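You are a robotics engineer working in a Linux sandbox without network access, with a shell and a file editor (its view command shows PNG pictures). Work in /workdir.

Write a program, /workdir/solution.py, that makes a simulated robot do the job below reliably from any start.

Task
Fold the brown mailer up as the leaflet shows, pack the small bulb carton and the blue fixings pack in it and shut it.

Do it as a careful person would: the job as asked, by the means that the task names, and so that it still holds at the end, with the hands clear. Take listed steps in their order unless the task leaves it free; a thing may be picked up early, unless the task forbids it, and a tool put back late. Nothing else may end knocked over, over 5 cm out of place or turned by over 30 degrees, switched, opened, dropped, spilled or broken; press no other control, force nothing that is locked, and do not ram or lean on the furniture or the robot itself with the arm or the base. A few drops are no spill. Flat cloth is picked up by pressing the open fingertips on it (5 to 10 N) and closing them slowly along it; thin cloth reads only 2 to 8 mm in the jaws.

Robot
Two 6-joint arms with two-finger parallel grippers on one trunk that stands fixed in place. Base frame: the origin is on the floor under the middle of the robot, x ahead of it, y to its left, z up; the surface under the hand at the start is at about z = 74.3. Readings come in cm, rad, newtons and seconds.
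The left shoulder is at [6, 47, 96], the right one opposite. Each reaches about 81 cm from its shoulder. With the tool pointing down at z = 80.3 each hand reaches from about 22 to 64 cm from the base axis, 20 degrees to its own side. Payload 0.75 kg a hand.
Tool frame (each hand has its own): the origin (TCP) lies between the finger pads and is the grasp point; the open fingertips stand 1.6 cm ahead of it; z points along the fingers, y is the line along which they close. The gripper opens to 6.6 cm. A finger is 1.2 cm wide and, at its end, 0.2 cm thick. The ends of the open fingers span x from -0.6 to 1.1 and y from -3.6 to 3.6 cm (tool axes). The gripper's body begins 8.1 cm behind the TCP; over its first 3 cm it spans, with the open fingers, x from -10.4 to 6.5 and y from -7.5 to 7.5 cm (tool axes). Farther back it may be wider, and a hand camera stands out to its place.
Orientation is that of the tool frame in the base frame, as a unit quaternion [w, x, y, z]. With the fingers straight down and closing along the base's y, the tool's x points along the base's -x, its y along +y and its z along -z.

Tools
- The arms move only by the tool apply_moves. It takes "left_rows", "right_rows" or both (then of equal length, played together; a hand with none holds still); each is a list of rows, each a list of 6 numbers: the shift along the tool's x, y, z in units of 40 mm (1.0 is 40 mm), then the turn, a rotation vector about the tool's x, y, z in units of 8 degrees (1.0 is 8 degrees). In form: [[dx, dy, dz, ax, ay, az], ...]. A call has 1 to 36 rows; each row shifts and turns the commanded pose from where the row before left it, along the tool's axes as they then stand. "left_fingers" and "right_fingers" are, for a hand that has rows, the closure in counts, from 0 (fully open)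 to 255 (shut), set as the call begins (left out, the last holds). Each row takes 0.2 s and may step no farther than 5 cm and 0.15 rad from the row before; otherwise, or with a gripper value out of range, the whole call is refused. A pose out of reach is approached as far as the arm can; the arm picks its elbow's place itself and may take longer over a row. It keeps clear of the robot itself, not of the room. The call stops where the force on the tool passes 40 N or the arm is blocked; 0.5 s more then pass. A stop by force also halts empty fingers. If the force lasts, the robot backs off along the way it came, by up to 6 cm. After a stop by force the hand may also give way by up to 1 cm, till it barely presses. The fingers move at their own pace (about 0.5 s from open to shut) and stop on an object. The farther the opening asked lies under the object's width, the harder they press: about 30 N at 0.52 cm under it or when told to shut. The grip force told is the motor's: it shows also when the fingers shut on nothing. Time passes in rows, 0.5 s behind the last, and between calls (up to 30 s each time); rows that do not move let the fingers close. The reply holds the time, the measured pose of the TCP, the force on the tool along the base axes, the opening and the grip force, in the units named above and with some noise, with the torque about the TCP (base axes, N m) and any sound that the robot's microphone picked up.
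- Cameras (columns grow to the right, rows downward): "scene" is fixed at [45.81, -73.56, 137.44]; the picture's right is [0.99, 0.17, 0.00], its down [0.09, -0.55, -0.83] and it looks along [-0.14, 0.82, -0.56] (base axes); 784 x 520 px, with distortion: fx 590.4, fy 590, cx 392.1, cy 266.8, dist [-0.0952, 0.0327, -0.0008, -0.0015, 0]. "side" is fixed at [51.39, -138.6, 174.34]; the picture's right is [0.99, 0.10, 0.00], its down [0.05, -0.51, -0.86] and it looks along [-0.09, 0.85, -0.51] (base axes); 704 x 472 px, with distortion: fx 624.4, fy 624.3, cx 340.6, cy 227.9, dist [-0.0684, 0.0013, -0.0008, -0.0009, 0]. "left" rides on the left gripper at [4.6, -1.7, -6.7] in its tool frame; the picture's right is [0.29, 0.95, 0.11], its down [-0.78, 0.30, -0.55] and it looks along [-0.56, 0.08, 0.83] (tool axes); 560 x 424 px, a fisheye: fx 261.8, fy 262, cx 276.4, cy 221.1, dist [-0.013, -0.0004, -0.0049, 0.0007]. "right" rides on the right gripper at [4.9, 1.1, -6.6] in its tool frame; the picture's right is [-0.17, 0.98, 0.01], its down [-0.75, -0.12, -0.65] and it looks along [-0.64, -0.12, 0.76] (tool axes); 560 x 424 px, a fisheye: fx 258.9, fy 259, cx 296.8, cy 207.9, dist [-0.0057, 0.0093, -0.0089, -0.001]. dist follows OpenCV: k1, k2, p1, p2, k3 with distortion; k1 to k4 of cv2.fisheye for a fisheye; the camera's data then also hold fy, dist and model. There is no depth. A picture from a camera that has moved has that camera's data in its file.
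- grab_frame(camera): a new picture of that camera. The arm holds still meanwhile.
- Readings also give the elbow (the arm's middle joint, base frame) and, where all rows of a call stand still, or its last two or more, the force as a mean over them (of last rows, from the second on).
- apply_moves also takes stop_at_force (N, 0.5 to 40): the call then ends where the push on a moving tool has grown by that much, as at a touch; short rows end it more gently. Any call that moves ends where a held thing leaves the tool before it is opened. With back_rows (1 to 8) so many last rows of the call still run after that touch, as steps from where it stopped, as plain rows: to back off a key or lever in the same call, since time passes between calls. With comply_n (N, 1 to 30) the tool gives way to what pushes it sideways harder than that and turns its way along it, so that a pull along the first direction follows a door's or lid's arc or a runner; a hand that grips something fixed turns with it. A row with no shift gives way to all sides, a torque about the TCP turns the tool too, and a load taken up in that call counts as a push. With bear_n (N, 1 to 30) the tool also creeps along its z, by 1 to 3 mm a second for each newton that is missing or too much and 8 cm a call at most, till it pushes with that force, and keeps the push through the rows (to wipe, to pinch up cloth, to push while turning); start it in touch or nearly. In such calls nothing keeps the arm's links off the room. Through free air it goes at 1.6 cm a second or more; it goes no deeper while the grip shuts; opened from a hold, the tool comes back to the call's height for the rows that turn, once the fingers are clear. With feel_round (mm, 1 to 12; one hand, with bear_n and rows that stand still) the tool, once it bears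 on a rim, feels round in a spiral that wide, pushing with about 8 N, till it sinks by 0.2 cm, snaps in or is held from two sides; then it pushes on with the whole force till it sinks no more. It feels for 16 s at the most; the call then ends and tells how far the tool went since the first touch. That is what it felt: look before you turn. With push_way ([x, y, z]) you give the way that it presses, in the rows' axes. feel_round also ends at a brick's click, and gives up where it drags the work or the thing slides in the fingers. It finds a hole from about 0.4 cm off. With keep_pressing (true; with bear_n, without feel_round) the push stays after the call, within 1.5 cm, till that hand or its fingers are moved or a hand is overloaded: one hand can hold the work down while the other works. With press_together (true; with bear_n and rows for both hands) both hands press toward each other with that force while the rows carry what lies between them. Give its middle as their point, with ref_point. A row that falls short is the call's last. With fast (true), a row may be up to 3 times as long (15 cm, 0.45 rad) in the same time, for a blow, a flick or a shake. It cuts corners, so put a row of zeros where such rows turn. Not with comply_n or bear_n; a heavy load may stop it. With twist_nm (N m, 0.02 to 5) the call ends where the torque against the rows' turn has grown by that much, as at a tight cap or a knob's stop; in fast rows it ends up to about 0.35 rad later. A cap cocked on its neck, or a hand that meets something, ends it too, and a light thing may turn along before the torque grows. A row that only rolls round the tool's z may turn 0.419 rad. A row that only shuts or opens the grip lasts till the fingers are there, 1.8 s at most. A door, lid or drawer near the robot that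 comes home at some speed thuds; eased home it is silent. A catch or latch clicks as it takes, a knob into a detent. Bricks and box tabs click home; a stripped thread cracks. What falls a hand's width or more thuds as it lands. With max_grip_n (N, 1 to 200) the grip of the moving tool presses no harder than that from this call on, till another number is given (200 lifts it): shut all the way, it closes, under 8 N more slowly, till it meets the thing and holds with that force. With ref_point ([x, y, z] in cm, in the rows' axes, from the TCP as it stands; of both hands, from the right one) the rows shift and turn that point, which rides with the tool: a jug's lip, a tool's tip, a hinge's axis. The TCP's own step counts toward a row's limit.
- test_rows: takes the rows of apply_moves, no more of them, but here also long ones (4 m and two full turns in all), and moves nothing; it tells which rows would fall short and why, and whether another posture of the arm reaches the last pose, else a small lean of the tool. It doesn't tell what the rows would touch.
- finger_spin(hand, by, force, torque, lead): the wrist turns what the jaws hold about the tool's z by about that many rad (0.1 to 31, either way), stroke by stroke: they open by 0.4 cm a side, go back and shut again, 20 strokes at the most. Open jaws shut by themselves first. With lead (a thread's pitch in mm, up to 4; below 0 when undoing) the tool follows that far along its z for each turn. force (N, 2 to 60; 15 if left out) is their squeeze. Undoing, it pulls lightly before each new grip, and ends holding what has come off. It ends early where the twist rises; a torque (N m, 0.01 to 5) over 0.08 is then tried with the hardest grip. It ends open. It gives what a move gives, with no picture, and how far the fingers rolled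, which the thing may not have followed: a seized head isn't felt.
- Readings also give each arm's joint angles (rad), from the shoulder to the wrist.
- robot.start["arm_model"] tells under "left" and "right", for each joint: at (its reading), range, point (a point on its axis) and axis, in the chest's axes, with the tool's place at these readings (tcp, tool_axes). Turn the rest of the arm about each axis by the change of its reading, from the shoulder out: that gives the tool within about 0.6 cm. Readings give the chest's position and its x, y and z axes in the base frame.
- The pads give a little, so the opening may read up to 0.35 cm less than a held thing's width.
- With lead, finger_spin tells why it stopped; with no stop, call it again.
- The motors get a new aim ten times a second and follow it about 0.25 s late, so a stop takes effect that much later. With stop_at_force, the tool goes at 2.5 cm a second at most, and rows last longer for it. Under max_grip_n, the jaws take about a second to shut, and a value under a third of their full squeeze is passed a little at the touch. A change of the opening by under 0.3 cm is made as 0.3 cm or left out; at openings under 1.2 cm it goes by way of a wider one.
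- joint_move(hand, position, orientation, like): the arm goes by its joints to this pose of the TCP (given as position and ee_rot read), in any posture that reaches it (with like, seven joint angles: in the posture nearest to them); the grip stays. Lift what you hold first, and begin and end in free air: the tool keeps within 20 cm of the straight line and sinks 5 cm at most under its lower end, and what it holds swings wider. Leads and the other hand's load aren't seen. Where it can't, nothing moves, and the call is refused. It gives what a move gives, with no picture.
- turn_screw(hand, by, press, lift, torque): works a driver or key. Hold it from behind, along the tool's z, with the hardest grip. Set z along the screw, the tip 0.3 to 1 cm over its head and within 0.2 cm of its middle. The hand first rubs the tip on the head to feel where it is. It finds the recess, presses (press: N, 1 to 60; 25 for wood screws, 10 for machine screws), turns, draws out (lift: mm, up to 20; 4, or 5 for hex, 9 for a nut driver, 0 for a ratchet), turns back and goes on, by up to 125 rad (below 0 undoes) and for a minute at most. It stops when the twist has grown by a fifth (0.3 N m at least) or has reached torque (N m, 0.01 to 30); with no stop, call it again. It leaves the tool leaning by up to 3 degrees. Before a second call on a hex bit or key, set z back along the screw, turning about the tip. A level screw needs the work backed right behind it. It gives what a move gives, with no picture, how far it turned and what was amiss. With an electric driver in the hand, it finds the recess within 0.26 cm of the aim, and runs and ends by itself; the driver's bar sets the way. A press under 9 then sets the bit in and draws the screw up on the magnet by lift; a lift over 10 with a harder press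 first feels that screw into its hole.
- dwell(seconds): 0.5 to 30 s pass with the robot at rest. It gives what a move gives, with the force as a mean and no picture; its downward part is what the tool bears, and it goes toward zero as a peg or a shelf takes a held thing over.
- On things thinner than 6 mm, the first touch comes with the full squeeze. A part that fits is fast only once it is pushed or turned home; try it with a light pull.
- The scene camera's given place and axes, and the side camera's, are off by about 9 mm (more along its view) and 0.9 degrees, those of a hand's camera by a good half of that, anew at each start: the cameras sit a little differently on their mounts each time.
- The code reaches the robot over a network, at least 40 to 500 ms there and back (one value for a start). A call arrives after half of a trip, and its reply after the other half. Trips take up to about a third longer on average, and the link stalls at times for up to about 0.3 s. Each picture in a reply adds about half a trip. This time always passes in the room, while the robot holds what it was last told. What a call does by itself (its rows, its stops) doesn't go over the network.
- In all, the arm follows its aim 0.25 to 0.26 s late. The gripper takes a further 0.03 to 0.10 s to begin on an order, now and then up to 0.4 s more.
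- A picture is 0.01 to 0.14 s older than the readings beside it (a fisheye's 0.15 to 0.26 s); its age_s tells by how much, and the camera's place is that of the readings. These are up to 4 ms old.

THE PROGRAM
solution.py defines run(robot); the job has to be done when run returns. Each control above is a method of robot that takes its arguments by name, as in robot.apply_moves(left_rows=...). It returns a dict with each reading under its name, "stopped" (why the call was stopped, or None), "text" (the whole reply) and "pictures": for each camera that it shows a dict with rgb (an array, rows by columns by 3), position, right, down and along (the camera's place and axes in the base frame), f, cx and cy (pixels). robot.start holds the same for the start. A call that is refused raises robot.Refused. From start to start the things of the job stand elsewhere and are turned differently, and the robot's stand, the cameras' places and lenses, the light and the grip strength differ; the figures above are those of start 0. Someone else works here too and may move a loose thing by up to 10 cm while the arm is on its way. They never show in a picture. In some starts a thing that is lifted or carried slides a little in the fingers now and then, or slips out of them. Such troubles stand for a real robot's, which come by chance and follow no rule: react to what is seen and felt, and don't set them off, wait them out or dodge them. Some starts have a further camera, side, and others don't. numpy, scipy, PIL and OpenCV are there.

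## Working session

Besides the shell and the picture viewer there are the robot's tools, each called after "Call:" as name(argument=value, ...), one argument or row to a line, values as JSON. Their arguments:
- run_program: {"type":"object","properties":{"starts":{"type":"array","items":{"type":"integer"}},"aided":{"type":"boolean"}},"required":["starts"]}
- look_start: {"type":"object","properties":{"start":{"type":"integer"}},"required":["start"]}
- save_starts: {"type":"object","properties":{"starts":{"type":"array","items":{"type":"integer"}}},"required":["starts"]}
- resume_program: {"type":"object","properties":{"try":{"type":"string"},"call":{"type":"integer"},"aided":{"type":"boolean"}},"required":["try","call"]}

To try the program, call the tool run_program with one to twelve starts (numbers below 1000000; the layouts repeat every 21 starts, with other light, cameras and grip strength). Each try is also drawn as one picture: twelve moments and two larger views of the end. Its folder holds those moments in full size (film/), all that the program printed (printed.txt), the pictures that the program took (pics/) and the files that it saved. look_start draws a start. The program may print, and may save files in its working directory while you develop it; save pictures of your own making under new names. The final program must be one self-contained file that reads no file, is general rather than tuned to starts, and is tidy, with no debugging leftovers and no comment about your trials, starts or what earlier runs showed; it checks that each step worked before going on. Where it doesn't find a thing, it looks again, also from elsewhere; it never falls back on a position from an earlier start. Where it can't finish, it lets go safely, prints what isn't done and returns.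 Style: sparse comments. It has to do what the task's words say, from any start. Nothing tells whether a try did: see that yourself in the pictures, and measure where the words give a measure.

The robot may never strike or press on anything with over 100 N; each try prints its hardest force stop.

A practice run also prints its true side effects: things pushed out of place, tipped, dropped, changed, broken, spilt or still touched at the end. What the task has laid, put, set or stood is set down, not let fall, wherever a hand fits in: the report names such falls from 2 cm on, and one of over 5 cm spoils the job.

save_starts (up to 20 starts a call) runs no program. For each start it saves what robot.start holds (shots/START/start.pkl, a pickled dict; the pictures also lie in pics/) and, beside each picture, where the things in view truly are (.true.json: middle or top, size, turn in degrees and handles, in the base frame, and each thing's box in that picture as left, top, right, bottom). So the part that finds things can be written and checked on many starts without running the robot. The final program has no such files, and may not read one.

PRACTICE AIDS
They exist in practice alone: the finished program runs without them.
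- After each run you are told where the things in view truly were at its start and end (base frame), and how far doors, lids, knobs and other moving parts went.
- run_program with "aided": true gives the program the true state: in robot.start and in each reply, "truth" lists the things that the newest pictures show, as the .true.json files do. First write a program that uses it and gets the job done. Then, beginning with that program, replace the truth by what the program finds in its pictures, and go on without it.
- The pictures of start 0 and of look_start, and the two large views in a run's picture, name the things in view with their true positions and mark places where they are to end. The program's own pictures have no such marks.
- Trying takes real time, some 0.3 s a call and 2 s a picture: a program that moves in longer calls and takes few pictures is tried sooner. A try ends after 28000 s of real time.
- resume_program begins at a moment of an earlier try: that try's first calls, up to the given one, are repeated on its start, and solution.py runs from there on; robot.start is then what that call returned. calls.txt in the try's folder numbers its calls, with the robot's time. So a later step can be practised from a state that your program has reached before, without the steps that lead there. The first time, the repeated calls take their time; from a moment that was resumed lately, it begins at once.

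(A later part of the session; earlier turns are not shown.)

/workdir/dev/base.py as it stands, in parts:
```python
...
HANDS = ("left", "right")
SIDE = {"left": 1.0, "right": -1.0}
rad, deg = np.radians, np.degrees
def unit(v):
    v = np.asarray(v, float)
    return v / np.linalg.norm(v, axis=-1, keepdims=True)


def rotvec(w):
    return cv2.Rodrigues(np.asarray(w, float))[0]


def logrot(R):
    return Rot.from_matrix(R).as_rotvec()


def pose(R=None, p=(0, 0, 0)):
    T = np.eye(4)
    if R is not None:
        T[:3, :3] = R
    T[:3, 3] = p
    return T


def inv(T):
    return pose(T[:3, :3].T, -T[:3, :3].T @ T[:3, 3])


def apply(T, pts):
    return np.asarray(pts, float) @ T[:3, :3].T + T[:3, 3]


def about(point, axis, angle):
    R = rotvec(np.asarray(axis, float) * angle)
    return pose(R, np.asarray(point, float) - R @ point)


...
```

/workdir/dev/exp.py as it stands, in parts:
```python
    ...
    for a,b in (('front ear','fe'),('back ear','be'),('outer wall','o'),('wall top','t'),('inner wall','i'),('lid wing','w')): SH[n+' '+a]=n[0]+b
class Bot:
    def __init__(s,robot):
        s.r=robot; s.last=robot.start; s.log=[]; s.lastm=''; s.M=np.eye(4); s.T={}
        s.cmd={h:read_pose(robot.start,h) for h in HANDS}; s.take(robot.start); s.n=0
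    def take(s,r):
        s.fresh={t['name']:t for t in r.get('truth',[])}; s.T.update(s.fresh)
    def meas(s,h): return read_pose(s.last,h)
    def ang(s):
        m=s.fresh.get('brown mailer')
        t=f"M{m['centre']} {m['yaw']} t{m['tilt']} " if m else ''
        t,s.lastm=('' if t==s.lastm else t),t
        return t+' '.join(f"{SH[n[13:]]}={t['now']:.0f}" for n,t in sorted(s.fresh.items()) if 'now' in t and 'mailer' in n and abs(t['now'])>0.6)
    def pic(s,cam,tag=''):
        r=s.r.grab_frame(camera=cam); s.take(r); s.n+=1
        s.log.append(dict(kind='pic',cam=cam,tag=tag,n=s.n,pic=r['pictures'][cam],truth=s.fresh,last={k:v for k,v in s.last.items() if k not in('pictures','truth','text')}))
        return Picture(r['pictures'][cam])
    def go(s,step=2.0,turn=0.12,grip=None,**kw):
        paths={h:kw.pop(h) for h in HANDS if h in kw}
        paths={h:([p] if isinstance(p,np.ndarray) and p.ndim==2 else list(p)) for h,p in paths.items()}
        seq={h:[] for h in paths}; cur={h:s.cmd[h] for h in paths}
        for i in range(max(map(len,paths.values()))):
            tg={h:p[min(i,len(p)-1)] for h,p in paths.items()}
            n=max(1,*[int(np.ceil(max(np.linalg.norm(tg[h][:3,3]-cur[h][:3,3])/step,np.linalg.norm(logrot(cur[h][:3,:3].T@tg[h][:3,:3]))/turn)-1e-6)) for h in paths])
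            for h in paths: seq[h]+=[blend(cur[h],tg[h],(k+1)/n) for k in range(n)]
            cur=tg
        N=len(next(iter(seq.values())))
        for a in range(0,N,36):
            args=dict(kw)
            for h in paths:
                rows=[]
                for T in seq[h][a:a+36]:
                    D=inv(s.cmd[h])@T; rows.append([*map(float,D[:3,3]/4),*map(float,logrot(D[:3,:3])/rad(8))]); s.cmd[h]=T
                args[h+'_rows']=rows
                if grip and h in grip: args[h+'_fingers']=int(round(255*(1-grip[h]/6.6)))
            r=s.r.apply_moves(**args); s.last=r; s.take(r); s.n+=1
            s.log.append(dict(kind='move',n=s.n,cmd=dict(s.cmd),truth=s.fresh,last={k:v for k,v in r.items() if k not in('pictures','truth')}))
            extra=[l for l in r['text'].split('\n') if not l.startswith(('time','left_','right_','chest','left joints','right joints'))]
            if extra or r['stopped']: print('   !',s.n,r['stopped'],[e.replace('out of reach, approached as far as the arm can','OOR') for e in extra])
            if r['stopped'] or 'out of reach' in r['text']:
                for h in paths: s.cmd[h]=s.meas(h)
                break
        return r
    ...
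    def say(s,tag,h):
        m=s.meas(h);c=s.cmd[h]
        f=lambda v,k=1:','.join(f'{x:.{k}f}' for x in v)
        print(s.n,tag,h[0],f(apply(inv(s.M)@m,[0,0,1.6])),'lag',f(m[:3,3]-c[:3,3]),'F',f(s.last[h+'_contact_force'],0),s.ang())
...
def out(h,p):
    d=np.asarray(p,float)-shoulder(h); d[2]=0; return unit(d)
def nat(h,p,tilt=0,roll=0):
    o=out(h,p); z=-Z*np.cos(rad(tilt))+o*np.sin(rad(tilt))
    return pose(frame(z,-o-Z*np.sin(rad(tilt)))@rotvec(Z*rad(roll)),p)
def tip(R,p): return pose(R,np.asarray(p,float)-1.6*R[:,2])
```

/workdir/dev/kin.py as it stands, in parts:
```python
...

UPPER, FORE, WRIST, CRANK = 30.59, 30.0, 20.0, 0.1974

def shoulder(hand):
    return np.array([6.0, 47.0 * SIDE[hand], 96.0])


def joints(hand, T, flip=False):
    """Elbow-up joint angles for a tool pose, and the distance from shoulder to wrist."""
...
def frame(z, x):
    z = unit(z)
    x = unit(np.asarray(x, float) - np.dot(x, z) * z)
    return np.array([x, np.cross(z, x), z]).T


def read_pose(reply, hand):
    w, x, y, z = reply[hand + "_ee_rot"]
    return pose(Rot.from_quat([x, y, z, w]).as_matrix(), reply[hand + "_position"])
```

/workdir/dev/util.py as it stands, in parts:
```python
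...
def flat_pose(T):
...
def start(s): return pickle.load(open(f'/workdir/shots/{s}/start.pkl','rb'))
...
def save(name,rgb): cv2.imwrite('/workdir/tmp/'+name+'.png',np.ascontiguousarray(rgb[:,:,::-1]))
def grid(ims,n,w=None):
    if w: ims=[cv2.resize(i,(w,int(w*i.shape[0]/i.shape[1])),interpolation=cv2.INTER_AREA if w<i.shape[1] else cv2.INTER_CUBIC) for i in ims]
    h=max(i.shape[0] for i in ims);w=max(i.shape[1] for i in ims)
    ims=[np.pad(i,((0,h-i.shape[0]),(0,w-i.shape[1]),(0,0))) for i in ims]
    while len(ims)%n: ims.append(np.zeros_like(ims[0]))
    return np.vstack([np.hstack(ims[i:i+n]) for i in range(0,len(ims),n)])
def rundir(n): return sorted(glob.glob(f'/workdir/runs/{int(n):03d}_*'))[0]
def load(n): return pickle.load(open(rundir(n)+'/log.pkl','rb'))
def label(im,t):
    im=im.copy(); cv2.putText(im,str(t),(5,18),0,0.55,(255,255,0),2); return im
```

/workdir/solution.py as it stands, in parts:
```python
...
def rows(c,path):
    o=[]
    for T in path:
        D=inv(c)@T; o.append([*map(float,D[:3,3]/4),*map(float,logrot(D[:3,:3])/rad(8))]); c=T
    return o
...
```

View /workdir/tmp/a.png

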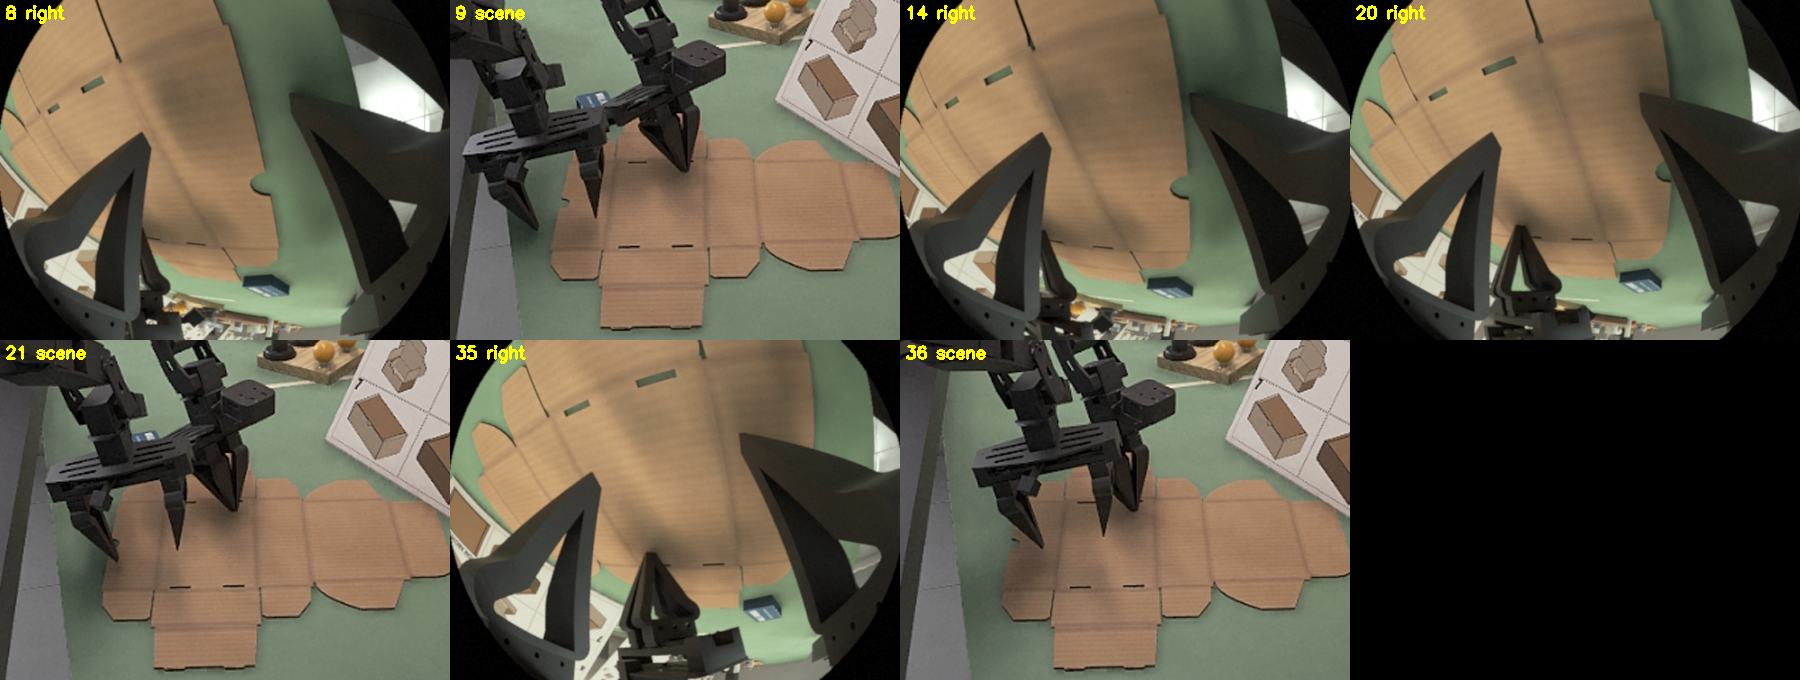

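```bash
cd /workdir; sed -i "s/'left joints','right joints'))/'left joints','right joints','stop'))/" dev/exp.py; cat > tmp/a.py <<'E'
import sys; sys.path.insert(0,'dev')
from exp import *
import re
from scipy.spatial import cKDTree
res=pickle.load(open(rundir(5)+'/probe.pkl','rb'))
def box(x,y,z,s=0.5):
    g=np.stack(np.meshgrid(*[np.linspace(a,b,int((b-a)/s)+2) for a,b in (x,y,z)],indexing='ij'),-1)
    m=np.ones(g.shape[:3],bool); m[1:-1,1:-1,1:-1]=0; return g[m]
parts={'rail':box((-3.2,1.6),(-7.5,7.5),(-10.5,-7.2)),'d405':box((-11,-3),(-2.3,2.3),(-13.5,-8.5)),'cam':box((2,6.3),(-2,2),(-9.3,-6.7)),'motor':box((-3,2.5),(-2.5,2.5),(-22,-10)),'fing':box((-3,2.3),(-5.8,5.8),(-7,-4.5)),'tip':box((-.2,1),(-3.4,3.4),(0,1.6))}
for i,(P,t) in enumerate(res):
    m=re.search(r'\(row (\d+): ([^;]*);( short by ([\d.]+))?',t)
    if not m: print(i,t[:60]); continue
    k=int(m.group(1))-1
    if k<2: print(i,'early',m.group(2)[-10:],end=' | '); continue
    T=P['right'][k-1]
    if 'body' in m.group(2):
        o={}
        for n,p in parts.items():
            w=apply(T,p); o[n]=np.hypot(np.maximum(w[:,0]-17,0),np.maximum(np.maximum(w[:,2]-83.3,79.3-w[:,2]),0)),w
        n=min(o,key=lambda n:o[n][0].min()); print(i,'body',n,round(o[n][0].min(),1),o[n][1][o[n][0].argmin()][[0,2]],end=' | ')
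    elif 'other' in m.group(2):
        TL=P['left'][k-1]; o={(a,b):cKDTree(apply(T,p)).query(apply(TL,q))[0].min() for a,p in parts.items() for b,q in parts.items()}
        n=min(o,key=o.get); print(i,*n,round(o[n],1),end=' | ')
    else: print(i,m.group(2),end=' | ')
E
python3 tmp/a.py
cat dev/head.txt > solution.py; cat >> solution.py <<'E'
def main(b):
    rng=np.random.default_rng(1)
    b.M=M=flat_pose(b.T)
    for i in range(22):
        tg={}
        for h in HANDS:
            while True:
                p=np.array([rng.uniform(30,44),M[1,3]+SIDE[h]*rng.uniform(9,18),rng.uniform(81,92)])
                T=nat(h,p,rng.uniform(-10,25),rng.uniform(-100,100)); T[:3,:3]=rotvec(out(h,p)*rng.uniform(-.45,.45))@T[:3,:3]
                q,d=joints(h,T)
                if d<57 and q[4]>0.45 and abs(apply(T,[-11,0,-12])[1]-M[1,3])>4 and abs(apply(T,[0,0,-20])[1]-M[1,3])>6: break
            tg[h]=T
        b.go(step=3,**tg)
        for h in HANDS: b.pic(h,'blank')
        for k in range(3):
            for h in HANDS: tg[h]=tg[h]@pose(rotvec(rng.normal(size=3)*.02),rng.normal(size=3)*(.3,.6,1)[k])
            b.go(**tg)
            if k==2 and i%3==0: b.go(**tg)
E
```

```text
0 early  shoulder) | 1 body tip 1.5 [18.44 78.97] | 2 early  shoulder) | 3 body rail 0.1 [17.05 83.35] | 4 body fing 0.8 [17.84 81.85] | 5 body cam 0.0 [16.97 83.22] | 6 body cam 0.1 [17.1 83.3] | 7 body fing 0.4 [17.41 82.36] | 8 body fing 0.7 [17.74 81.55] | 9 body fing 0.8 [17.4  83.95] | 10 body fing 0.0 [16.96 82.41] | 11 body fing 0.1 [17.09 80.9 ] | 12 body rail 0.0 [16.93 82.1 ] | 13 body fing 0.4 [17.37 81.57] | 14 body rail 0.5 [17.49 83.02] | 15 body fing 0.8 [17.83 82.91] | 16 body cam 0.0 [16.72 83.25] | 17 body fing 0.0 [16.98 82.82] | 18 early  shoulder) | 19 early  shoulder) | 20 body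 fing 0.8 [17.78 82.23] | 21 body fing 0.3 [17.01 83.58] | 22 early  shoulder) | 23 early  shoulder) | 24 body fing 0.9 [17.87 82.81] | 25 early  shoulder) | 26 body fing 0.9 [17.85 82.5 ] | 27 body rail 0.1 [17.13 81.78] | 28 body fing 0.2 [17.16 81.88] | 29 early  shoulder) | 30 body cam 0.0 [16.92 81.37] | 31 early  shoulder) | 32 body fing 0.6 [17.6  83.48] | 33 body fing 0.6 [17.59 83.51] | 34 early  shoulder) | 35 body fing 0.6 [17.46 83.64] | 36 body rail 0.0 [16.91 82.99] | 37 body fing 1.0 [17.53 84.1 ] | 38 body fing 0.0 [16.95 83.25] | 39 body fing 0.9 [17.63 83.9 ] | 40 every row is in reach
41 joint 2 at its end (1 is at the shoulder) | 42 rail d405 0.0 | 43 every row is in reach
44 joint 2 at its end (1 is at the shoulder) | 45 joint 2 at its end (1 is at the shoulder) | 46 every row is in reach
47 every row is in reach
48 d405 rail 0.1 | 49 every row is in reach
50 joint 2 at its end (1 is at the shoulder) | 51 every row is in reach
52 joint 2 at its end (1 is at the shoulder) | 53 early  shoulder) | 54 rail fing 0.1 | 55 every row is in reach
56 every row is in reach
57 joint 2 at its end (1 is at the shoulder) | 58 every row is in reach
59 every row is in reach
60 every row is in reach
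61 every row is in reach
62 every row is in reach
63 rail motor 0.0 | 64 joint 2 at its end (1 is at the shoulder) | 65 joint 2 at its end (1 is at the shoulder) | 66 fing fing 0.1 | 67 every row is in reach
68 d405 d405 0.1 | 69 every row is in reach
70 every row is in reach
71 every row is in reach
72 early is posture | 73 every row is in reach
74 d405 rail 0.1 | 75 every row is in reach
76 rail rail 0.0 | 77 cam motor 0.1 | 78 every row is in reach
79 every row is in reach
80 every row is in reach
81 every row is in reach
82 every row is in reach
83 every row is in reach
84 every row is in reach
85 early  other arm | 86 every row is in reach
87 every row is in reach
88 every row is in reach
89 every row is in reach
90 every row is in reach
91 every row is in reach
92 every row is in reach
93 every row is in reach
94 d405 motor 0.0 | 95 every row is in reach
96 every row is in reach
97 early is posture | 98 every row is in reach
99 early is posture | 100 every row is in reach
101 every row is in reach
102 early is posture | 103 every row is in reach
104 every row is in reach
105 every row is in reach
106 every row is in reach
107 fing d405 0.0 | 108 joint 2 at its end (1 is at the shoulder) | 109 cam d405 0.0 | 
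```

Call:
run_program(
  starts=[6,18],
  aided=true,
)

```text
start 6: the program ran to its end; ended at 127 s after 140 calls; force stops 0; side effects: none; picture: runs/006_start6/film.png
truly, at the start (base frame, cm): brown mailer middle [36.0, 5.0, 74.0], turned -97.0 degrees; small bulb carton middle [30.2, -29.1, 75.6], turned -107.0 degrees; brown mailer inside top [36.4, 5.0, 74.2], turned -97.0 degrees; blue fixings pack middle [34.4, 39.0, 74.8], turned -94.0 degrees; brown mailer left wall top middle [37.8, 20.4, 74.0], turned to 0.0 degrees (shut 90.0, open 0.0); brown mailer left inner wall middle [38.2, 23.6, 74.0], turned to 0.0 degrees (shut 90.0, open 0.0); brown mailer left outer wall middle [37.4, 17.2, 74.0], turned to -0.0 degrees (shut 90.0, open 0.0); brown mailer left front ear middle [29.2, 17.3, 74.0], turned to -0.0 degrees (shut 90.0, open 0.0); brown mailer left back ear middle [45.4, 15.4, 74.0], turned to 0.0 degrees (shut 90.0, open 0.0); brown mailer front wall middle [27.8, 6.0, 74.0], turned to 0.0 degrees (shut 90.0, open 0.0); brown mailer back wall middle [44.3, 4.1, 74.0], turned to -0.0 degrees (shut 90.0, open 0.0); brown mailer left lid wing middle [53.6, 13.4, 74.0], turned to 0.0 degrees (shut 90.0, open 0.0); brown mailer right front ear middle [26.6, -5.3, 74.0], turned to -0.0 degrees (shut 90.0, open 0.0); brown mailer right outer wall middle [34.6, -7.1, 74.0], turned to -0.0 degrees (shut 90.0, open 0.0); brown mailer right wall top middle [34.2, -10.3, 74.0], turned to 0.0 degrees (shut 90.0, open 0.0); brown mailer right inner wall middle [33.9, -13.5, 74.0], turned to 0.0 degrees (shut 90.0, open 0.0)
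truly, at the end (base frame, cm): brown mailer middle [36.0, 5.0, 74.0], turned -97.0 degrees; small bulb carton middle [30.2, -29.1, 75.6], turned -107.0 degrees; brown mailer inside top [36.4, 5.0, 74.2], turned -97.0 degrees; blue fixings pack middle [34.4, 39.0, 74.8], turned -94.0 degrees; brown mailer right back ear middle [42.8, -7.2, 74.0], turned to 0.0 degrees (shut 90.0, open 0.0); brown mailer left front ear middle [29.2, 17.3, 74.0], turned to -0.0 degrees (shut 90.0, open 0.0); brown mailer left outer wall middle [37.4, 17.2, 74.0], turned to -0.0 degrees (shut 90.0, open 0.0); brown mailer right wall top middle [34.2, -10.3, 74.0], turned to 0.0 degrees (shut 90.0, open 0.0); brown mailer left wall top middle [37.8, 20.4, 74.0], turned to 0.0 degrees (shut 90.0, open 0.0); brown mailer right inner wall middle [33.9, -13.5, 74.0], turned to 0.0 degrees (shut 90.0, open 0.0); brown mailer right lid wing middle [51.2, -7.1, 74.0], turned to 0.0 degrees (shut 90.0, open 0.0); brown mailer right outer wall middle [34.6, -7.1, 74.0], turned to -0.0 degrees (shut 90.0, open 0.0); brown mailer left inner wall middle [38.2, 23.6, 74.0], turned to 0.0 degrees (shut 90.0, open 0.0); brown mailer front wall middle [27.8, 6.0, 74.0], turned to 0.0 degrees (shut 90.0, open 0.0); brown mailer left back ear middle [45.4, 15.4, 74.0], turned to 0.0 degrees (shut 90.0, open 0.0); brown mailer back wall middle [44.3, 4.1, 74.0], turned to -0.0 degrees (shut 90.0, open 0.0)
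truly, parts that move: brown mailer left wall top turns from 90 (shut) to 0 (open) degrees: 0 at the start, 0 to 0 on the way, 0 at the end; brown mailer left inner wall turns from 90 (shut) to 0 (open) degrees: 0 at the start, 0 to 0 on the way, 0 at the end; brown mailer left outer wall turns from 90 (shut) to 0 (open) degrees: -0 at the start, -0 to -0 on the way, -0 at the end; brown mailer left front ear turns from 90 (shut) to 0 (open) degrees: -0 at the start, -0 to -0 on the way, -0 at the end; brown mailer left back ear turns from 90 (shut) to 0 (open) degrees: 0 at the start, 0 to 0 on the way, 0 at the end; brown mailer front wall turns from 90 (shut) to 0 (open) degrees: 0 at the start, 0 to 0 on the way, 0 at the end; brown mailer back wall turns from 90 (shut) to 0 (open) degrees: -0 at the start, -0 to -0 on the way, -0 at the end; brown mailer left lid wing turns from 90 (shut) to 0 (open) degrees: 0 at the start, 0 to 0 on the way, 0 at the end

start 18: the program ran to its end; ended at 130 s after 140 calls; force stops 0; side effects: none; picture: runs/006_start18/film.png
truly, at the start (base frame, cm): brown mailer middle [38.1, 1.8, 74.5], turned -121.0 degrees; small bulb carton middle [35.0, -38.1, 75.9], turned -108.0 degrees; brown mailer inside top [38.5, 1.6, 74.7], turned -121.0 degrees; blue fixings pack middle [34.7, 27.7, 75.3], turned -113.0 degrees; brown mailer front wall middle [31.0, 6.0, 74.5], turned to 0.0 degrees (shut 90.0, open 0.0); brown mailer right front ear middle [25.3, -3.8, 74.5], turned to -0.0 degrees (shut 90.0, open 0.0); brown mailer right inner wall middle [28.6, -14.2, 74.5], turned to 0.0 degrees (shut 90.0, open 0.0); brown mailer left front ear middle [36.9, 15.7, 74.5], turned to -0.0 degrees (shut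 90.0, open 0.0); brown mailer right wall top middle [30.3, -11.5, 74.5], turned to 0.0 degrees (shut 90.0, open 0.0); brown mailer right outer wall middle [31.9, -8.7, 74.5], turned to -0.0 degrees (shut 90.0, open 0.0); brown mailer right back ear middle [39.4, -12.1, 74.5], turned to 0.0 degrees (shut 90.0, open 0.0); brown mailer left outer wall middle [44.4, 12.4, 74.5], turned to -0.0 degrees (shut 90.0, open 0.0); brown mailer right lid wing middle [47.1, -15.5, 74.5], turned to 0.0 degrees (shut 90.0, open 0.0); brown mailer left wall top middle [46.0, 15.1, 74.5], turned to 0.0 degrees (shut 90.0, open 0.0); brown mailer back wall middle [45.3, -2.4, 74.5], turned to -0.0 degrees (shut 90.0, open 0.0); brown mailer left inner wall middle [47.7, 17.9, 74.5], turned to 0.0 degrees (shut 90.0, open 0.0)
truly, at the end (base frame, cm): brown mailer middle [38.1, 1.8, 74.5], turned -121.0 degrees; small bulb carton middle [35.0, -38.1, 75.9], turned -108.0 degrees; brown mailer inside top [38.5, 1.6, 74.7], turned -121.0 degrees; blue fixings pack middle [34.7, 27.7, 75.3], turned -113.0 degrees; brown mailer right back ear middle [39.4, -12.1, 74.5], turned to 0.0 degrees (shut 90.0, open 0.0); brown mailer left front ear middle [36.9, 15.7, 74.5], turned to -0.0 degrees (shut 90.0, open 0.0); brown mailer left outer wall middle [44.4, 12.4, 74.5], turned to -0.0 degrees (shut 90.0, open 0.0); brown mailer right lid wing middle [47.1, -15.5, 74.5], turned to 0.0 degrees (shut 90.0, open 0.0); brown mailer left wall top middle [46.0, 15.1, 74.5], turned to 0.0 degrees (shut 90.0, open 0.0); brown mailer right wall top middle [30.3, -11.5, 74.5], turned to 0.0 degrees (shut 90.0, open 0.0); brown mailer right inner wall middle [28.6, -14.2, 74.5], turned to 0.0 degrees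 (shut 90.0, open 0.0); brown mailer right outer wall middle [31.9, -8.7, 74.5], turned to -0.0 degrees (shut 90.0, open 0.0); brown mailer left inner wall middle [47.7, 17.9, 74.5], turned to 0.0 degrees (shut 90.0, open 0.0); brown mailer front wall middle [31.0, 6.0, 74.5], turned to 0.0 degrees (shut 90.0, open 0.0); brown mailer left back ear middle [51.0, 7.4, 74.5], turned to 0.0 degrees (shut 90.0, open 0.0); brown mailer back wall middle [45.3, -2.4, 74.5], turned to -0.0 degrees (shut 90.0, open 0.0)
truly, parts that move: brown mailer front wall turns from 90 (shut) to 0 (open) degrees: 0 at the start, 0 to 0 on the way, 0 at the end; brown mailer right front ear turns from 90 (shut) to 0 (open) degrees: -0 at the start, -0 to -0 on the way, -0 at the end; brown mailer right inner wall turns from 90 (shut) to 0 (open) degrees: 0 at the start, 0 to 0 on the way, 0 at the end; brown mailer left front ear turns from 90 (shut) to 0 (open) degrees: -0 at the start, -0 to -0 on the way, -0 at the end; brown mailer right wall top turns from 90 (shut) to 0 (open) degrees: 0 at the start, 0 to 0 on the way, 0 at the end; brown mailer right outer wall turns from 90 (shut) to 0 (open) degrees: -0 at the start, -0 to -0 on the way, -0 at the end; brown mailer right back ear turns from 90 (shut) to 0 (open) degrees: 0 at the start, 0 to 0 on the way, 0 at the end; brown mailer left outer wall turns from 90 (shut) to 0 (open) degrees: -0 at the start, -0 to -0 on the way, -0 at the end
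```

```bash
cd /workdir; python3 - <<'E'
s=open('dev/util.py').read()
s=s.replace("""def rundir(n): return sorted(glob.glob(f'/workdir/runs/{int(n):03d}_*'))[0]""","""def rundir(n):
    n,_,s=str(n).partition('.')
    if n=='l': n=max(int(d.split('/')[-1].split('_')[0]) for d in glob.glob('/workdir/runs/*'))
    return sorted(d for d in glob.glob(f'/workdir/runs/{int(n):03d}_*') if not s or d.split('/')[-1].split('_')[1]=='start'+s)[0]""")
open('dev/util.py','w').write(s)
E
cat runs/006*/out.txt; cat > tmp/a.py <<'E'
import sys; sys.path.insert(0,'dev')
from exp import *
def jac(m,q):
    T=np.eye(4);ax=[];pt=[]
    for i in (0,1,3,4,5,6):
        a=unit(m['axis'][i]);p=np.array(m['point'][i]); ax.append(T[:3,:3]@a); pt.append(apply(T,p))
        T=T@about(p,a,q[i]-m['at'][i])
    t=apply(T,m['tcp']); return np.array([np.r_[np.cross(a,t-p)/100,a] for a,p in zip(ax,pt)]).T
ims=[]
for run,s in (('6.6',6),('6.18',18)):
  L=[e for e in load(run) if e['kind']=='move']
  for h in HANDS:
    m=start(s)['arm_model'][h]
    qc=np.array([joints(h,e['cmd'][h])[0] for e in L]); qm=np.array([joints(h,read_pose(e['last'],h))[0] for e in L]); qr=np.array([np.delete(e['last'][h+'_joint angles'],2) for e in L])
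    print(h,'ik-read',(qm-qr).mean(0)*1000,(qm-qr).std(0)*1000)
    tau=np.array([jac(m,e['last'][h+'_joint angles']).T@np.r_[e['last'][h+'_contact_force'],e['last'][h+'_torque']] for e in L])
    d=qm-qc; dq=np.vstack([np.zeros(6),np.diff(qc,axis=0)])
    print(' k',[round(np.polyfit(d[:,j],tau[:,j],1)[0],1) for j in range(6)],'corr',[round(np.corrcoef(d[:,j],tau[:,j])[0,1],2) for j in range(6)])
    for j in range(6):
        im=np.full((240,300,3),255,np.uint8); cv2.line(im,(150,0),(150,300),(0,0,0)); 
        for k in (-20,-10,0,10,20): cv2.line(im,(0,120-5*k),(300,120-5*k),(200,200,200) if k else (0,0,0))
        for i,(a,b) in enumerate(zip(dq[:,j],d[:,j])): cv2.circle(im,(int(150+np.clip(a*2500,-145,145)),int(120-b*5000)),2,(255,0,0) if i<50 else (0,0,255),-1)
        ims.append(im)
save('a',grid(ims,6))
E
python3 tmp/a.py | sed 's/np.float64//g'
```

```text
left ik-read [-0.07 -1.94  1.55  0.03  0.16  0.93] [0.75 0.85 1.02 1.34 1.36 1.49]
 k [(39.0), (24.0), (181.6), (3.4), (-24.0), (-2.1)] corr [(0.33), (0.45), (0.83), (0.16), (-0.13), (-0.31)]
right ik-read [-0.04 -2.04  1.54 -0.2   0.07  1.07] [0.75 0.72 1.13 1.47 1.48 1.62]
 k [(0.8), (23.0), (194.2), (0.7), (-126.1), (-0.3)] corr [(0.0), (0.37), (0.83), (0.02), (-0.51), (-0.04)]
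left ik-read [-0.04 -1.98  1.59 -0.22  0.15  1.05] [0.88 0.79 1.04 1.4  1.3  1.68]
 k [(4.6), (17.2), (210.8), (4.3), (-20.5), (-2.4)] corr [(0.03), (0.23), (0.82), (0.13), (-0.09), (-0.31)]
right ik-read [-0.01 -2.09  1.68 -0.26 -0.09  0.96] [0.83 0.92 1.23 1.62 1.43 1.78]
 k [(6.1), (15.1), (205.6), (1.4), (-88.5), (-0.2)] corr [(0.03), (0.25), (0.86), (0.05), (-0.41), (-0.03)]
```

View /workdir/tmp/a.png

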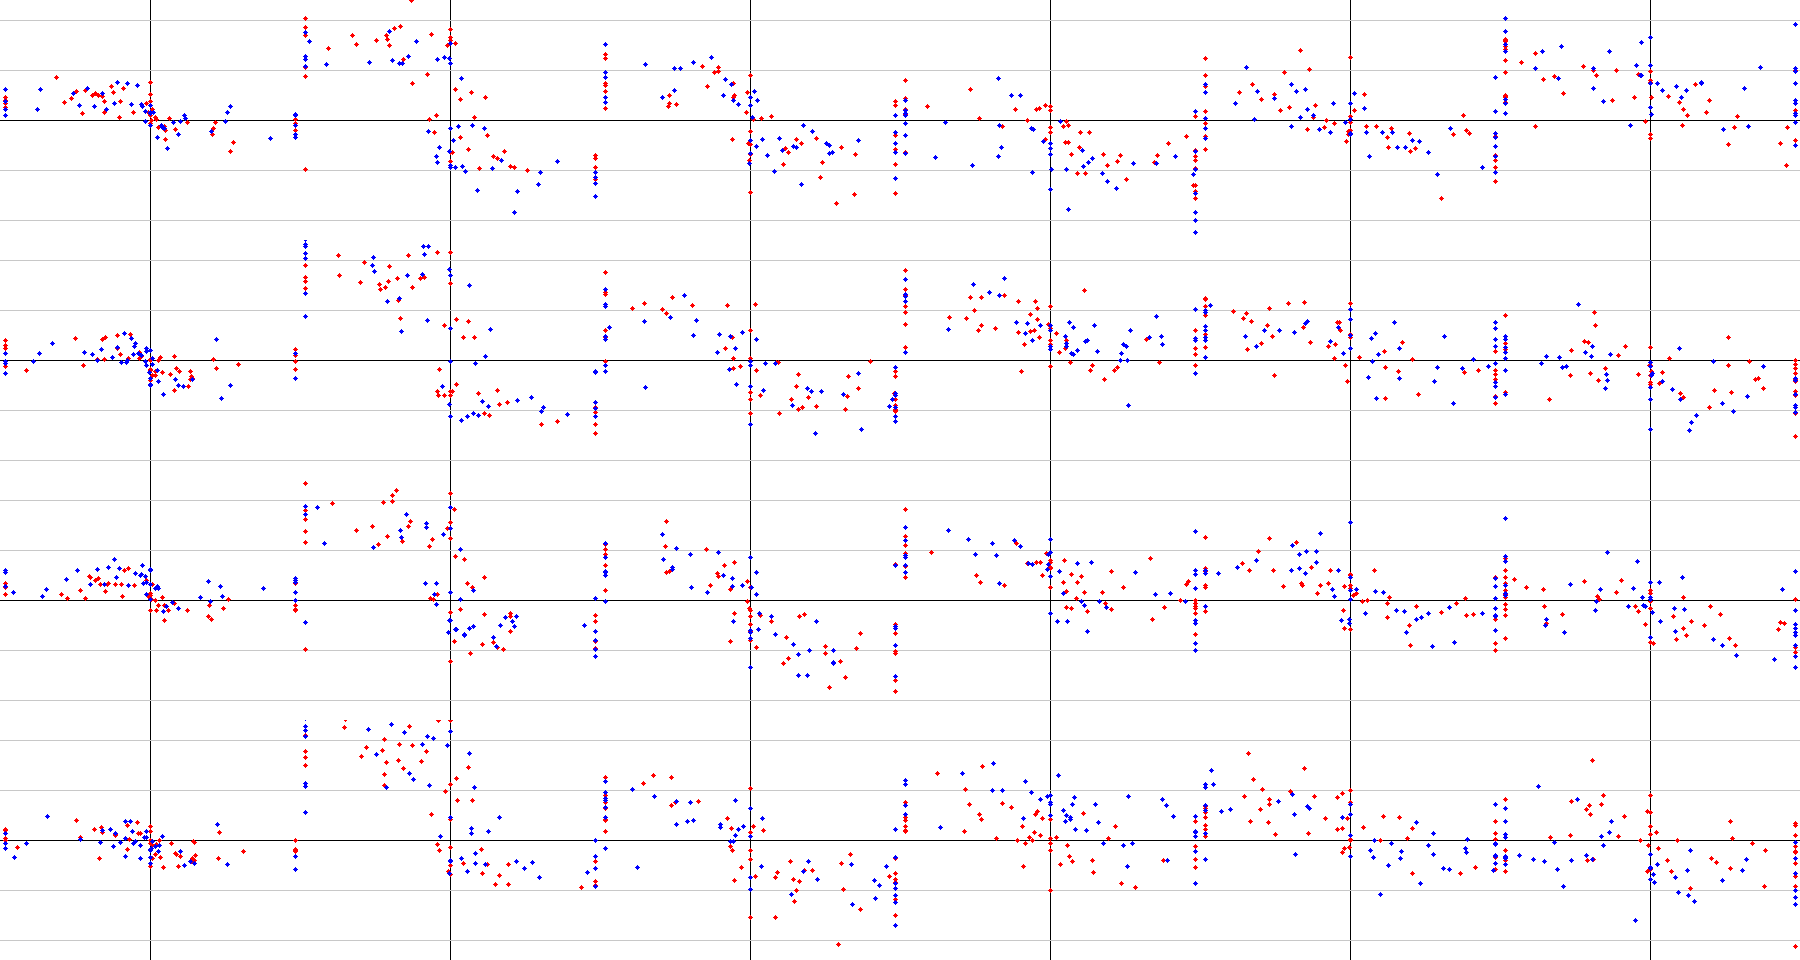

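```bash
cd /workdir; python3 - <<'E'
s=open('dev/kin.py').read()
s=s.replace("CRANK = 30.59, 30.0, 20.0, 0.1974","CRANK = 30.59, 30.0, 20.0, 0.1956")
s+='''

def chain(hand, q):
    """Tool pose, joint axes and points on the axes."""
    m = -SIDE[hand]
    R0 = rotvec(Z * m * q[0])
    elbow = shoulder(hand) + R0 @ rotvec(Y * (q[1] + CRANK)) @ Z * UPPER
    R1 = R0 @ rotvec(Y * (q[1] + q[2]))
    wrist = elbow + R1[:, 2] * FORE
    R2 = R1 @ rotvec(Z * m * q[3])
    R = R2 @ rotvec(Y * q[4]) @ rotvec(Z * m * q[5])
    axes = np.array([m * Z, R0[:, 1], R0[:, 1], m * R1[:, 2], R2[:, 1], m * R[:, 2]])
    points = np.array([shoulder(hand), shoulder(hand), elbow, wrist, wrist, wrist])
    return pose(R, wrist + WRIST * R[:, 2]), axes, points
'''
open('dev/kin.py','w').write(s)
s=open('dev/exp.py').read()
s=s.replace("""                    D=inv(s.cmd[h])@T; rows.append([*map(float,D[:3,3]/4),*map(float,logrot(D[:3,:3])/rad(8))]); s.cmd[h]=T""",
"""                    q=joints(h,T)[0]; s.fr[h]=np.clip(s.fr[h]+(q-joints(h,s.cmd[h])[0])/0.003,-1,1)
                    C=chain(h,q-MID+HALF*s.fr[h])[0]
                    D=inv(s.raw[h])@C; rows.append([*map(float,D[:3,3]/4),*map(float,logrot(D[:3,:3])/rad(8))]); s.cmd[h]=T; s.raw[h]=C""")
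s=s.replace("for h in paths: s.cmd[h]=s.meas(h)","for h in paths: s.cmd[h]=s.raw[h]=s.meas(h)")
s=s.replace("s.take(robot.start); s.n=0","s.take(robot.start); s.n=0; s.raw=dict(s.cmd); s.fr={h:np.zeros(6) for h in HANDS}")
s=s.replace("cmd=dict(s.cmd),","cmd=dict(s.cmd),raw=dict(s.raw),")
s=s.replace("class Bot:","MID=np.array([0,4.5,0,0,0,0])/1000; HALF=np.array([2.5,11,8.5,5,4,5])/1000\nclass Bot:")
open('dev/exp.py','w').write(s)
E
cat dev/head.txt > solution.py; cat >> solution.py <<'E'
def main(b):
    b.M=M=flat_pose(b.T); W=lambda *p: apply(M,p); U,V=M[:3,0],M[:3,1]
    RL=nat('left',W(2,4,0),12,60)[:3,:3]
    t=rad(14); RR=frame(U*np.sin(t)-Z*np.cos(t),-V); off=3.3*RR[:,1]*np.sign(RR[:,1]@U)
    F=lambda p: tip(RR,p+off)
    b.go(left=tip(RL,W(3,7,4)),right=F(W(-12.4,-4,4)),grip={'left':0},step=3)
    for z in (1,0.5,0,-0.5):
        b.go(left=tip(RL,W(3,7,z)),right=F(W(-12.4,-4,z))); b.say(z,'left'); b.say(z,'right')
    b.pic('right')
    for u in (-11,-10,-9,-8):
        b.go(right=F(W(u,-4,-0.5))); b.say(u,'right')
        if u>-10: b.pic('right')
    arc=lambda a,r: W(-5.4-r*np.cos(rad(a)),-4,r*np.sin(rad(a)))
    for z in (0,0.5,1,2,3):
        b.go(right=F(W(-8,-4,z))); b.say(z,'right')
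        if z in(1,3): b.pic('right')
    b.pic('scene')
    for a in (20,60,90,60,45,90,120,90,60,120,140,100,80):
        b.go(right=F(arc(a,4.6))); b.say(a,'right')
    b.pic('right'); b.pic('scene')
    for i in range(3):
        b.take(b.r.dwell(seconds=3)); print(b.ang())
E
cat > dev/o <<'E'
#!/bin/bash
cd /workdir
n=$(ls runs | tail -1 | cut -d_ -f1)
for d in runs/${n}_*; do echo "== $d"; cat $d/out.txt | tr -s ' ' | cut -c1-260; done
[ -n "$1" ] && python3 dev/show.py l "$@"
true
E
chmod +x dev/o
```

```text
(no output)
```

Call:
run_program(
  starts=[7],
  aided=true,
)

```text
start 7: the program ran to its end; ended at 41 s after 38 calls; force stops 0; side effects: spares box is still touched; picture: runs/007_start7/film.png
truly, at the start (base frame, cm): brown mailer middle [37.5, 1.9, 74.7], turned -97.0 degrees; small bulb carton middle [43.1, -37.7, 76.2], turned -83.0 degrees; brown mailer inside top [37.9, 1.8, 74.9], turned -97.0 degrees; blue fixings pack middle [31.7, 23.7, 75.5], turned -77.0 degrees; brown mailer right inner wall middle [35.4, -16.7, 74.7], turned to 0.0 degrees (shut 90.0, open 0.0); brown mailer right wall top middle [35.8, -13.5, 74.7], turned to 0.0 degrees (shut 90.0, open 0.0); brown mailer right outer wall middle [36.2, -10.3, 74.7], turned to -0.0 degrees (shut 90.0, open 0.0); brown mailer left front ear middle [30.7, 14.1, 74.7], turned to -0.0 degrees (shut 90.0, open 0.0); brown mailer right back ear middle [44.4, -10.3, 74.7], turned to 0.0 degrees (shut 90.0, open 0.0); brown mailer left outer wall middle [38.9, 14.0, 74.7], turned to -0.0 degrees (shut 90.0, open 0.0); brown mailer left wall top middle [39.3, 17.3, 74.7], turned to 0.0 degrees (shut 90.0, open 0.0); brown mailer left inner wall middle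 [39.7, 20.4, 74.7], turned to 0.0 degrees (shut 90.0, open 0.0); brown mailer right front ear middle [28.1, -8.5, 74.7], turned to -0.0 degrees (shut 90.0, open 0.0); brown mailer front wall middle [29.3, 2.8, 74.7], turned to 0.0 degrees (shut 90.0, open 0.0); brown mailer left back ear middle [46.9, 12.2, 74.7], turned to 0.0 degrees (shut 90.0, open 0.0); brown mailer right lid wing middle [52.8, -10.3, 74.7], turned to 0.0 degrees (shut 90.0, open 0.0)
truly, at the end (base frame, cm): brown mailer middle [39.5, 1.5, 74.7], turned -90.0 degrees; small bulb carton middle [43.1, -37.7, 76.2], turned -83.0 degrees; brown mailer inside top [39.9, 1.5, 74.9], turned -90.0 degrees; blue fixings pack middle [31.7, 23.7, 75.5], turned -77.0 degrees; brown mailer left outer wall middle [39.5, 13.7, 74.8], turned to 0.0 degrees (shut 90.0, open 0.0); brown mailer left back ear middle [47.6, 12.8, 74.8], turned to 0.0 degrees (shut 90.0, open 0.0); brown mailer front wall middle [31.2, 1.4, 74.8], turned to 0.0 degrees (shut 90.0, open 0.0); brown mailer left wall top middle [39.5, 16.9, 74.8], turned to -0.0 degrees (shut 90.0, open 0.0); brown mailer back wall middle [47.8, 1.5, 74.7], turned to 0.0 degrees (shut 90.0, open 0.0); brown mailer right front ear middle [31.4, -9.9, 74.8], turned to 0.0 degrees (shut 90.0, open 0.0); brown mailer left front ear middle [31.3, 12.8, 74.8], turned to 0.0 degrees (shut 90.0, open 0.0); brown mailer left inner wall middle [39.4, 20.1, 74.8], turned to -0.0 degrees (shut 90.0, open 0.0); brown mailer right outer wall middle [39.6, -10.8, 74.8], turned to -0.0 degrees (shut 90.0, open 0.0); brown mailer left lid wing middle [56.0, 11.8, 74.8], turned to 0.0 degrees (shut 90.0, open 0.0); brown mailer right wall top middle [39.6, -14.0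, 74.8], turned to 0.0 degrees (shut 90.0, open 0.0); brown mailer lid middle [56.0, 1.5, 74.8], turned to 0.0 degrees (shut 90.0, open 0.0)
truly, parts that move: brown mailer right inner wall turns from 90 (shut) to 0 (open) degrees: 0 at the start, 0 to 0 on the way, 0 at the end; brown mailer right wall top turns from 90 (shut) to 0 (open) degrees: 0 at the start, 0 to 0 on the way, 0 at the end; brown mailer right outer wall turns from 90 (shut) to 0 (open) degrees: -0 at the start, -0 to -0 on the way, -0 at the end; brown mailer left front ear turns from 90 (shut) to 0 (open) degrees: -0 at the start, -0 to -0 on the way, 0 at the end; brown mailer right back ear turns from 90 (shut) to 0 (open) degrees: 0 at the start, 0 to 0 on the way, 0 at the end; brown mailer left outer wall turns from 90 (shut) to 0 (open) degrees: -0 at the start, -0 to -0 on the way, 0 at the end; brown mailer left wall top turns from 90 (shut) to 0 (open) degrees: 0 at the start, 0 to 0 on the way, -0 at the end; brown mailer left inner wall turns from 90 (shut) to 0 (open) degrees: 0 at the start, 0 to 0 on the way, -0 at the end
```

```bash
cd /workdir; dev/o -n 4 -w 450 -z 25
```

```text
== runs/007_start7
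2 1 l 3.0,7.0,1.1 lag 0.0,0.0,0.0 F 1,-1,3 M[37.5, 1.9, 74.7] -97.0 t0 
2 1 r -9.0,-4.1,1.9 lag 0.1,-0.1,0.1 F 0,-2,1 
3 0.5 l 3.0,7.1,0.6 lag 0.0,0.1,0.1 F 1,-1,4 
3 0.5 r -9.0,-4.1,1.2 lag 0.1,-0.1,-0.1 F -2,-0,2 
4 0 l 3.1,7.0,0.6 lag 0.1,-0.0,0.6 F -2,2,10 M[37.6, 1.8, 74.7] -97.0 t0 
4 0 r -9.0,-4.0,0.8 lag 0.2,-0.0,-0.0 F 0,0,3 
5 -0.5 l 3.2,6.9,0.6 lag 0.2,-0.1,1.1 F -8,7,17 M[37.7, 1.7, 74.7] -97.0 t0 
5 -0.5 r -9.0,-4.0,0.7 lag 0.2,0.0,0.4 F -1,-1,10 
7 -11 r -8.8,-3.7,0.7 lag -1.0,0.4,0.4 F -8,-11,8 
8 -10 r -8.6,-3.6,0.7 lag -1.8,0.6,0.4 F -12,-15,11 
9 -9 r -8.4,-3.5,0.6 lag -2.5,0.8,0.3 F -16,-18,14 M[37.9, 1.7, 74.7] -97.0 t0 
11 -8 r -8.2,-3.3,0.6 lag -3.3,1.0,0.3 F -20,-22,16 M[38.0, 1.9, 74.7] -97.0 t0 
13 0 r -6.3,-3.7,0.8 lag -1.5,0.4,0.0 F -5,-4,-1 M[39.1, 1.6, 74.8] -92.0 t0 
14 0.5 r -4.6,-4.3,1.0 lag 0.2,-0.3,-0.3 F 1,-0,-5 M[39.5, 1.5, 74.7] -90.0 t0 
15 1 r -4.6,-4.3,1.4 lag 0.2,-0.3,-0.4 F -0,0,-5 
17 2 r -4.5,-4.3,2.2 lag 0.2,-0.3,-0.6 F 0,1,-6 
18 3 r -4.5,-4.3,3.4 lag 0.3,-0.3,-0.4 F -0,0,-5 
21 20 r -6.3,-4.2,2.2 lag 0.1,-0.2,-0.1 F 0,2,2 
22 60 r -4.3,-4.2,4.4 lag 0.2,-0.3,-0.4 F -0,-0,-5 
23 90 r -2.0,-4.1,5.4 lag 0.2,-0.1,0.0 F -4,-9,1 
24 60 r -4.5,-4.1,4.2 lag -0.0,-0.1,-0.5 F 5,10,-4 
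25 45 r -5.5,-4.1,3.6 lag -0.1,-0.1,-0.5 F 3,7,-1 
26 90 r -2.0,-4.1,5.4 lag 0.2,-0.1,0.0 F -4,-8,1 
 ! 27 None ['right hand OOR: row 2 (row 2: the arm would meet the other arm; short by 0.9 cm and 0.0 rad)']
27 120 r -0.7,-4.0,5.1 lag 0.0,0.0,0.0 F -5,-9,2 
28 90 r -2.3,-3.9,4.7 lag -0.1,0.1,-0.7 F 6,10,-4 
29 60 r -4.4,-4.0,4.3 lag 0.1,0.1,-0.5 F 4,10,-3 
 ! 30 None ['right hand OOR: row 3 (row 3: the arm would meet the other arm; short by 1.2 cm and 0.0 rad)']
30 120 r -0.9,-3.9,4.7 lag 0.0,0.0,0.0 F -5,-8,1 
 ! 31 None ['right hand OOR: row 1 (row 1: the arm would meet the other arm; short by 1.4 cm and 0.0 rad)']
31 140 r -0.9,-3.9,4.7 lag 0.0,0.0,0.0 F -4,-10,1 
32 100 r -1.5,-4.0,4.7 lag -0.1,0.0,-0.7 F 6,11,-2 
33 80 r -3.0,-3.9,4.8 lag -0.0,0.1,-0.6 F 5,10,-4 



8
```

View /workdir/tmp/a.png

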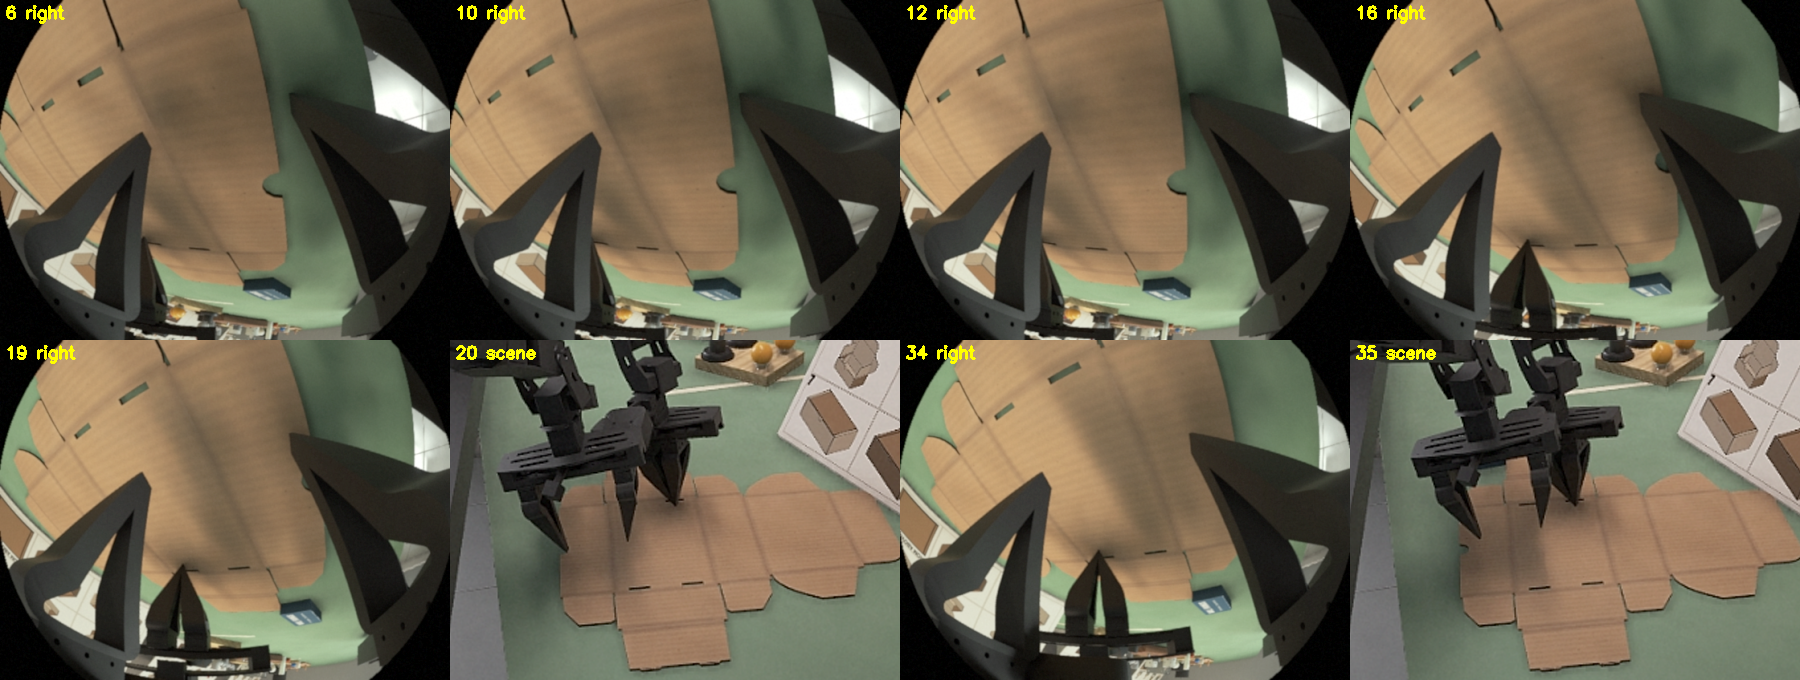

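```bash
cd /workdir; cat dev/head.txt > solution.py; cat >> solution.py <<'E'
def main(b):
    b.M=M=flat_pose(b.T); W=lambda *p: apply(M,p); U,V=M[:3,0],M[:3,1]
    RL=frame(-Z-0.3*V,V)
    t=rad(15); RR=frame(V*np.sin(t)-Z*np.cos(t),-U); yy=RR[:,1]*np.sign(RR[:,1]@V)
    F=lambda p,g=6.6: tip(RR,p+yy*g/2-0.45*RR[:,0])
    b.go(left=tip(RL,W(0,7,4)),right=F(W(0,-22.6,4)),step=3)
    for z in (1,0.5,0.2,0,-0.2):
        b.go(left=tip(RL,W(0,7,z-.3)),right=F(W(0,-22.6,z)));  b.say(z,'right')
    b.say(z,'left')
    b.pic('right')
    for g in (5,4,3,2):
        b.go(right=F(W(0,-22.6+(6.6-g)/2*np.cos(t),-0.1),g),grip={'right':g}); b.say(g,'right')
        if g in(4,2): b.pic('right')
    for z in (0.3,0.7,1.5,3):
        b.go(right=F(W(0,-20.3-z*-.3,z),g)); b.say(z,'right')
        if z in(.7,3): b.pic('right')
    b.pic('scene')
    for v,z in ((-17,4),(-15,4),(-18,3),(-13,5),(-11,6),(-15,4),(-18,2)):
        b.go(right=F(W(0,v,z),g)); b.say(z,'right')
    b.pic('right'); b.pic('scene')
E
```

```text
(no output)
```

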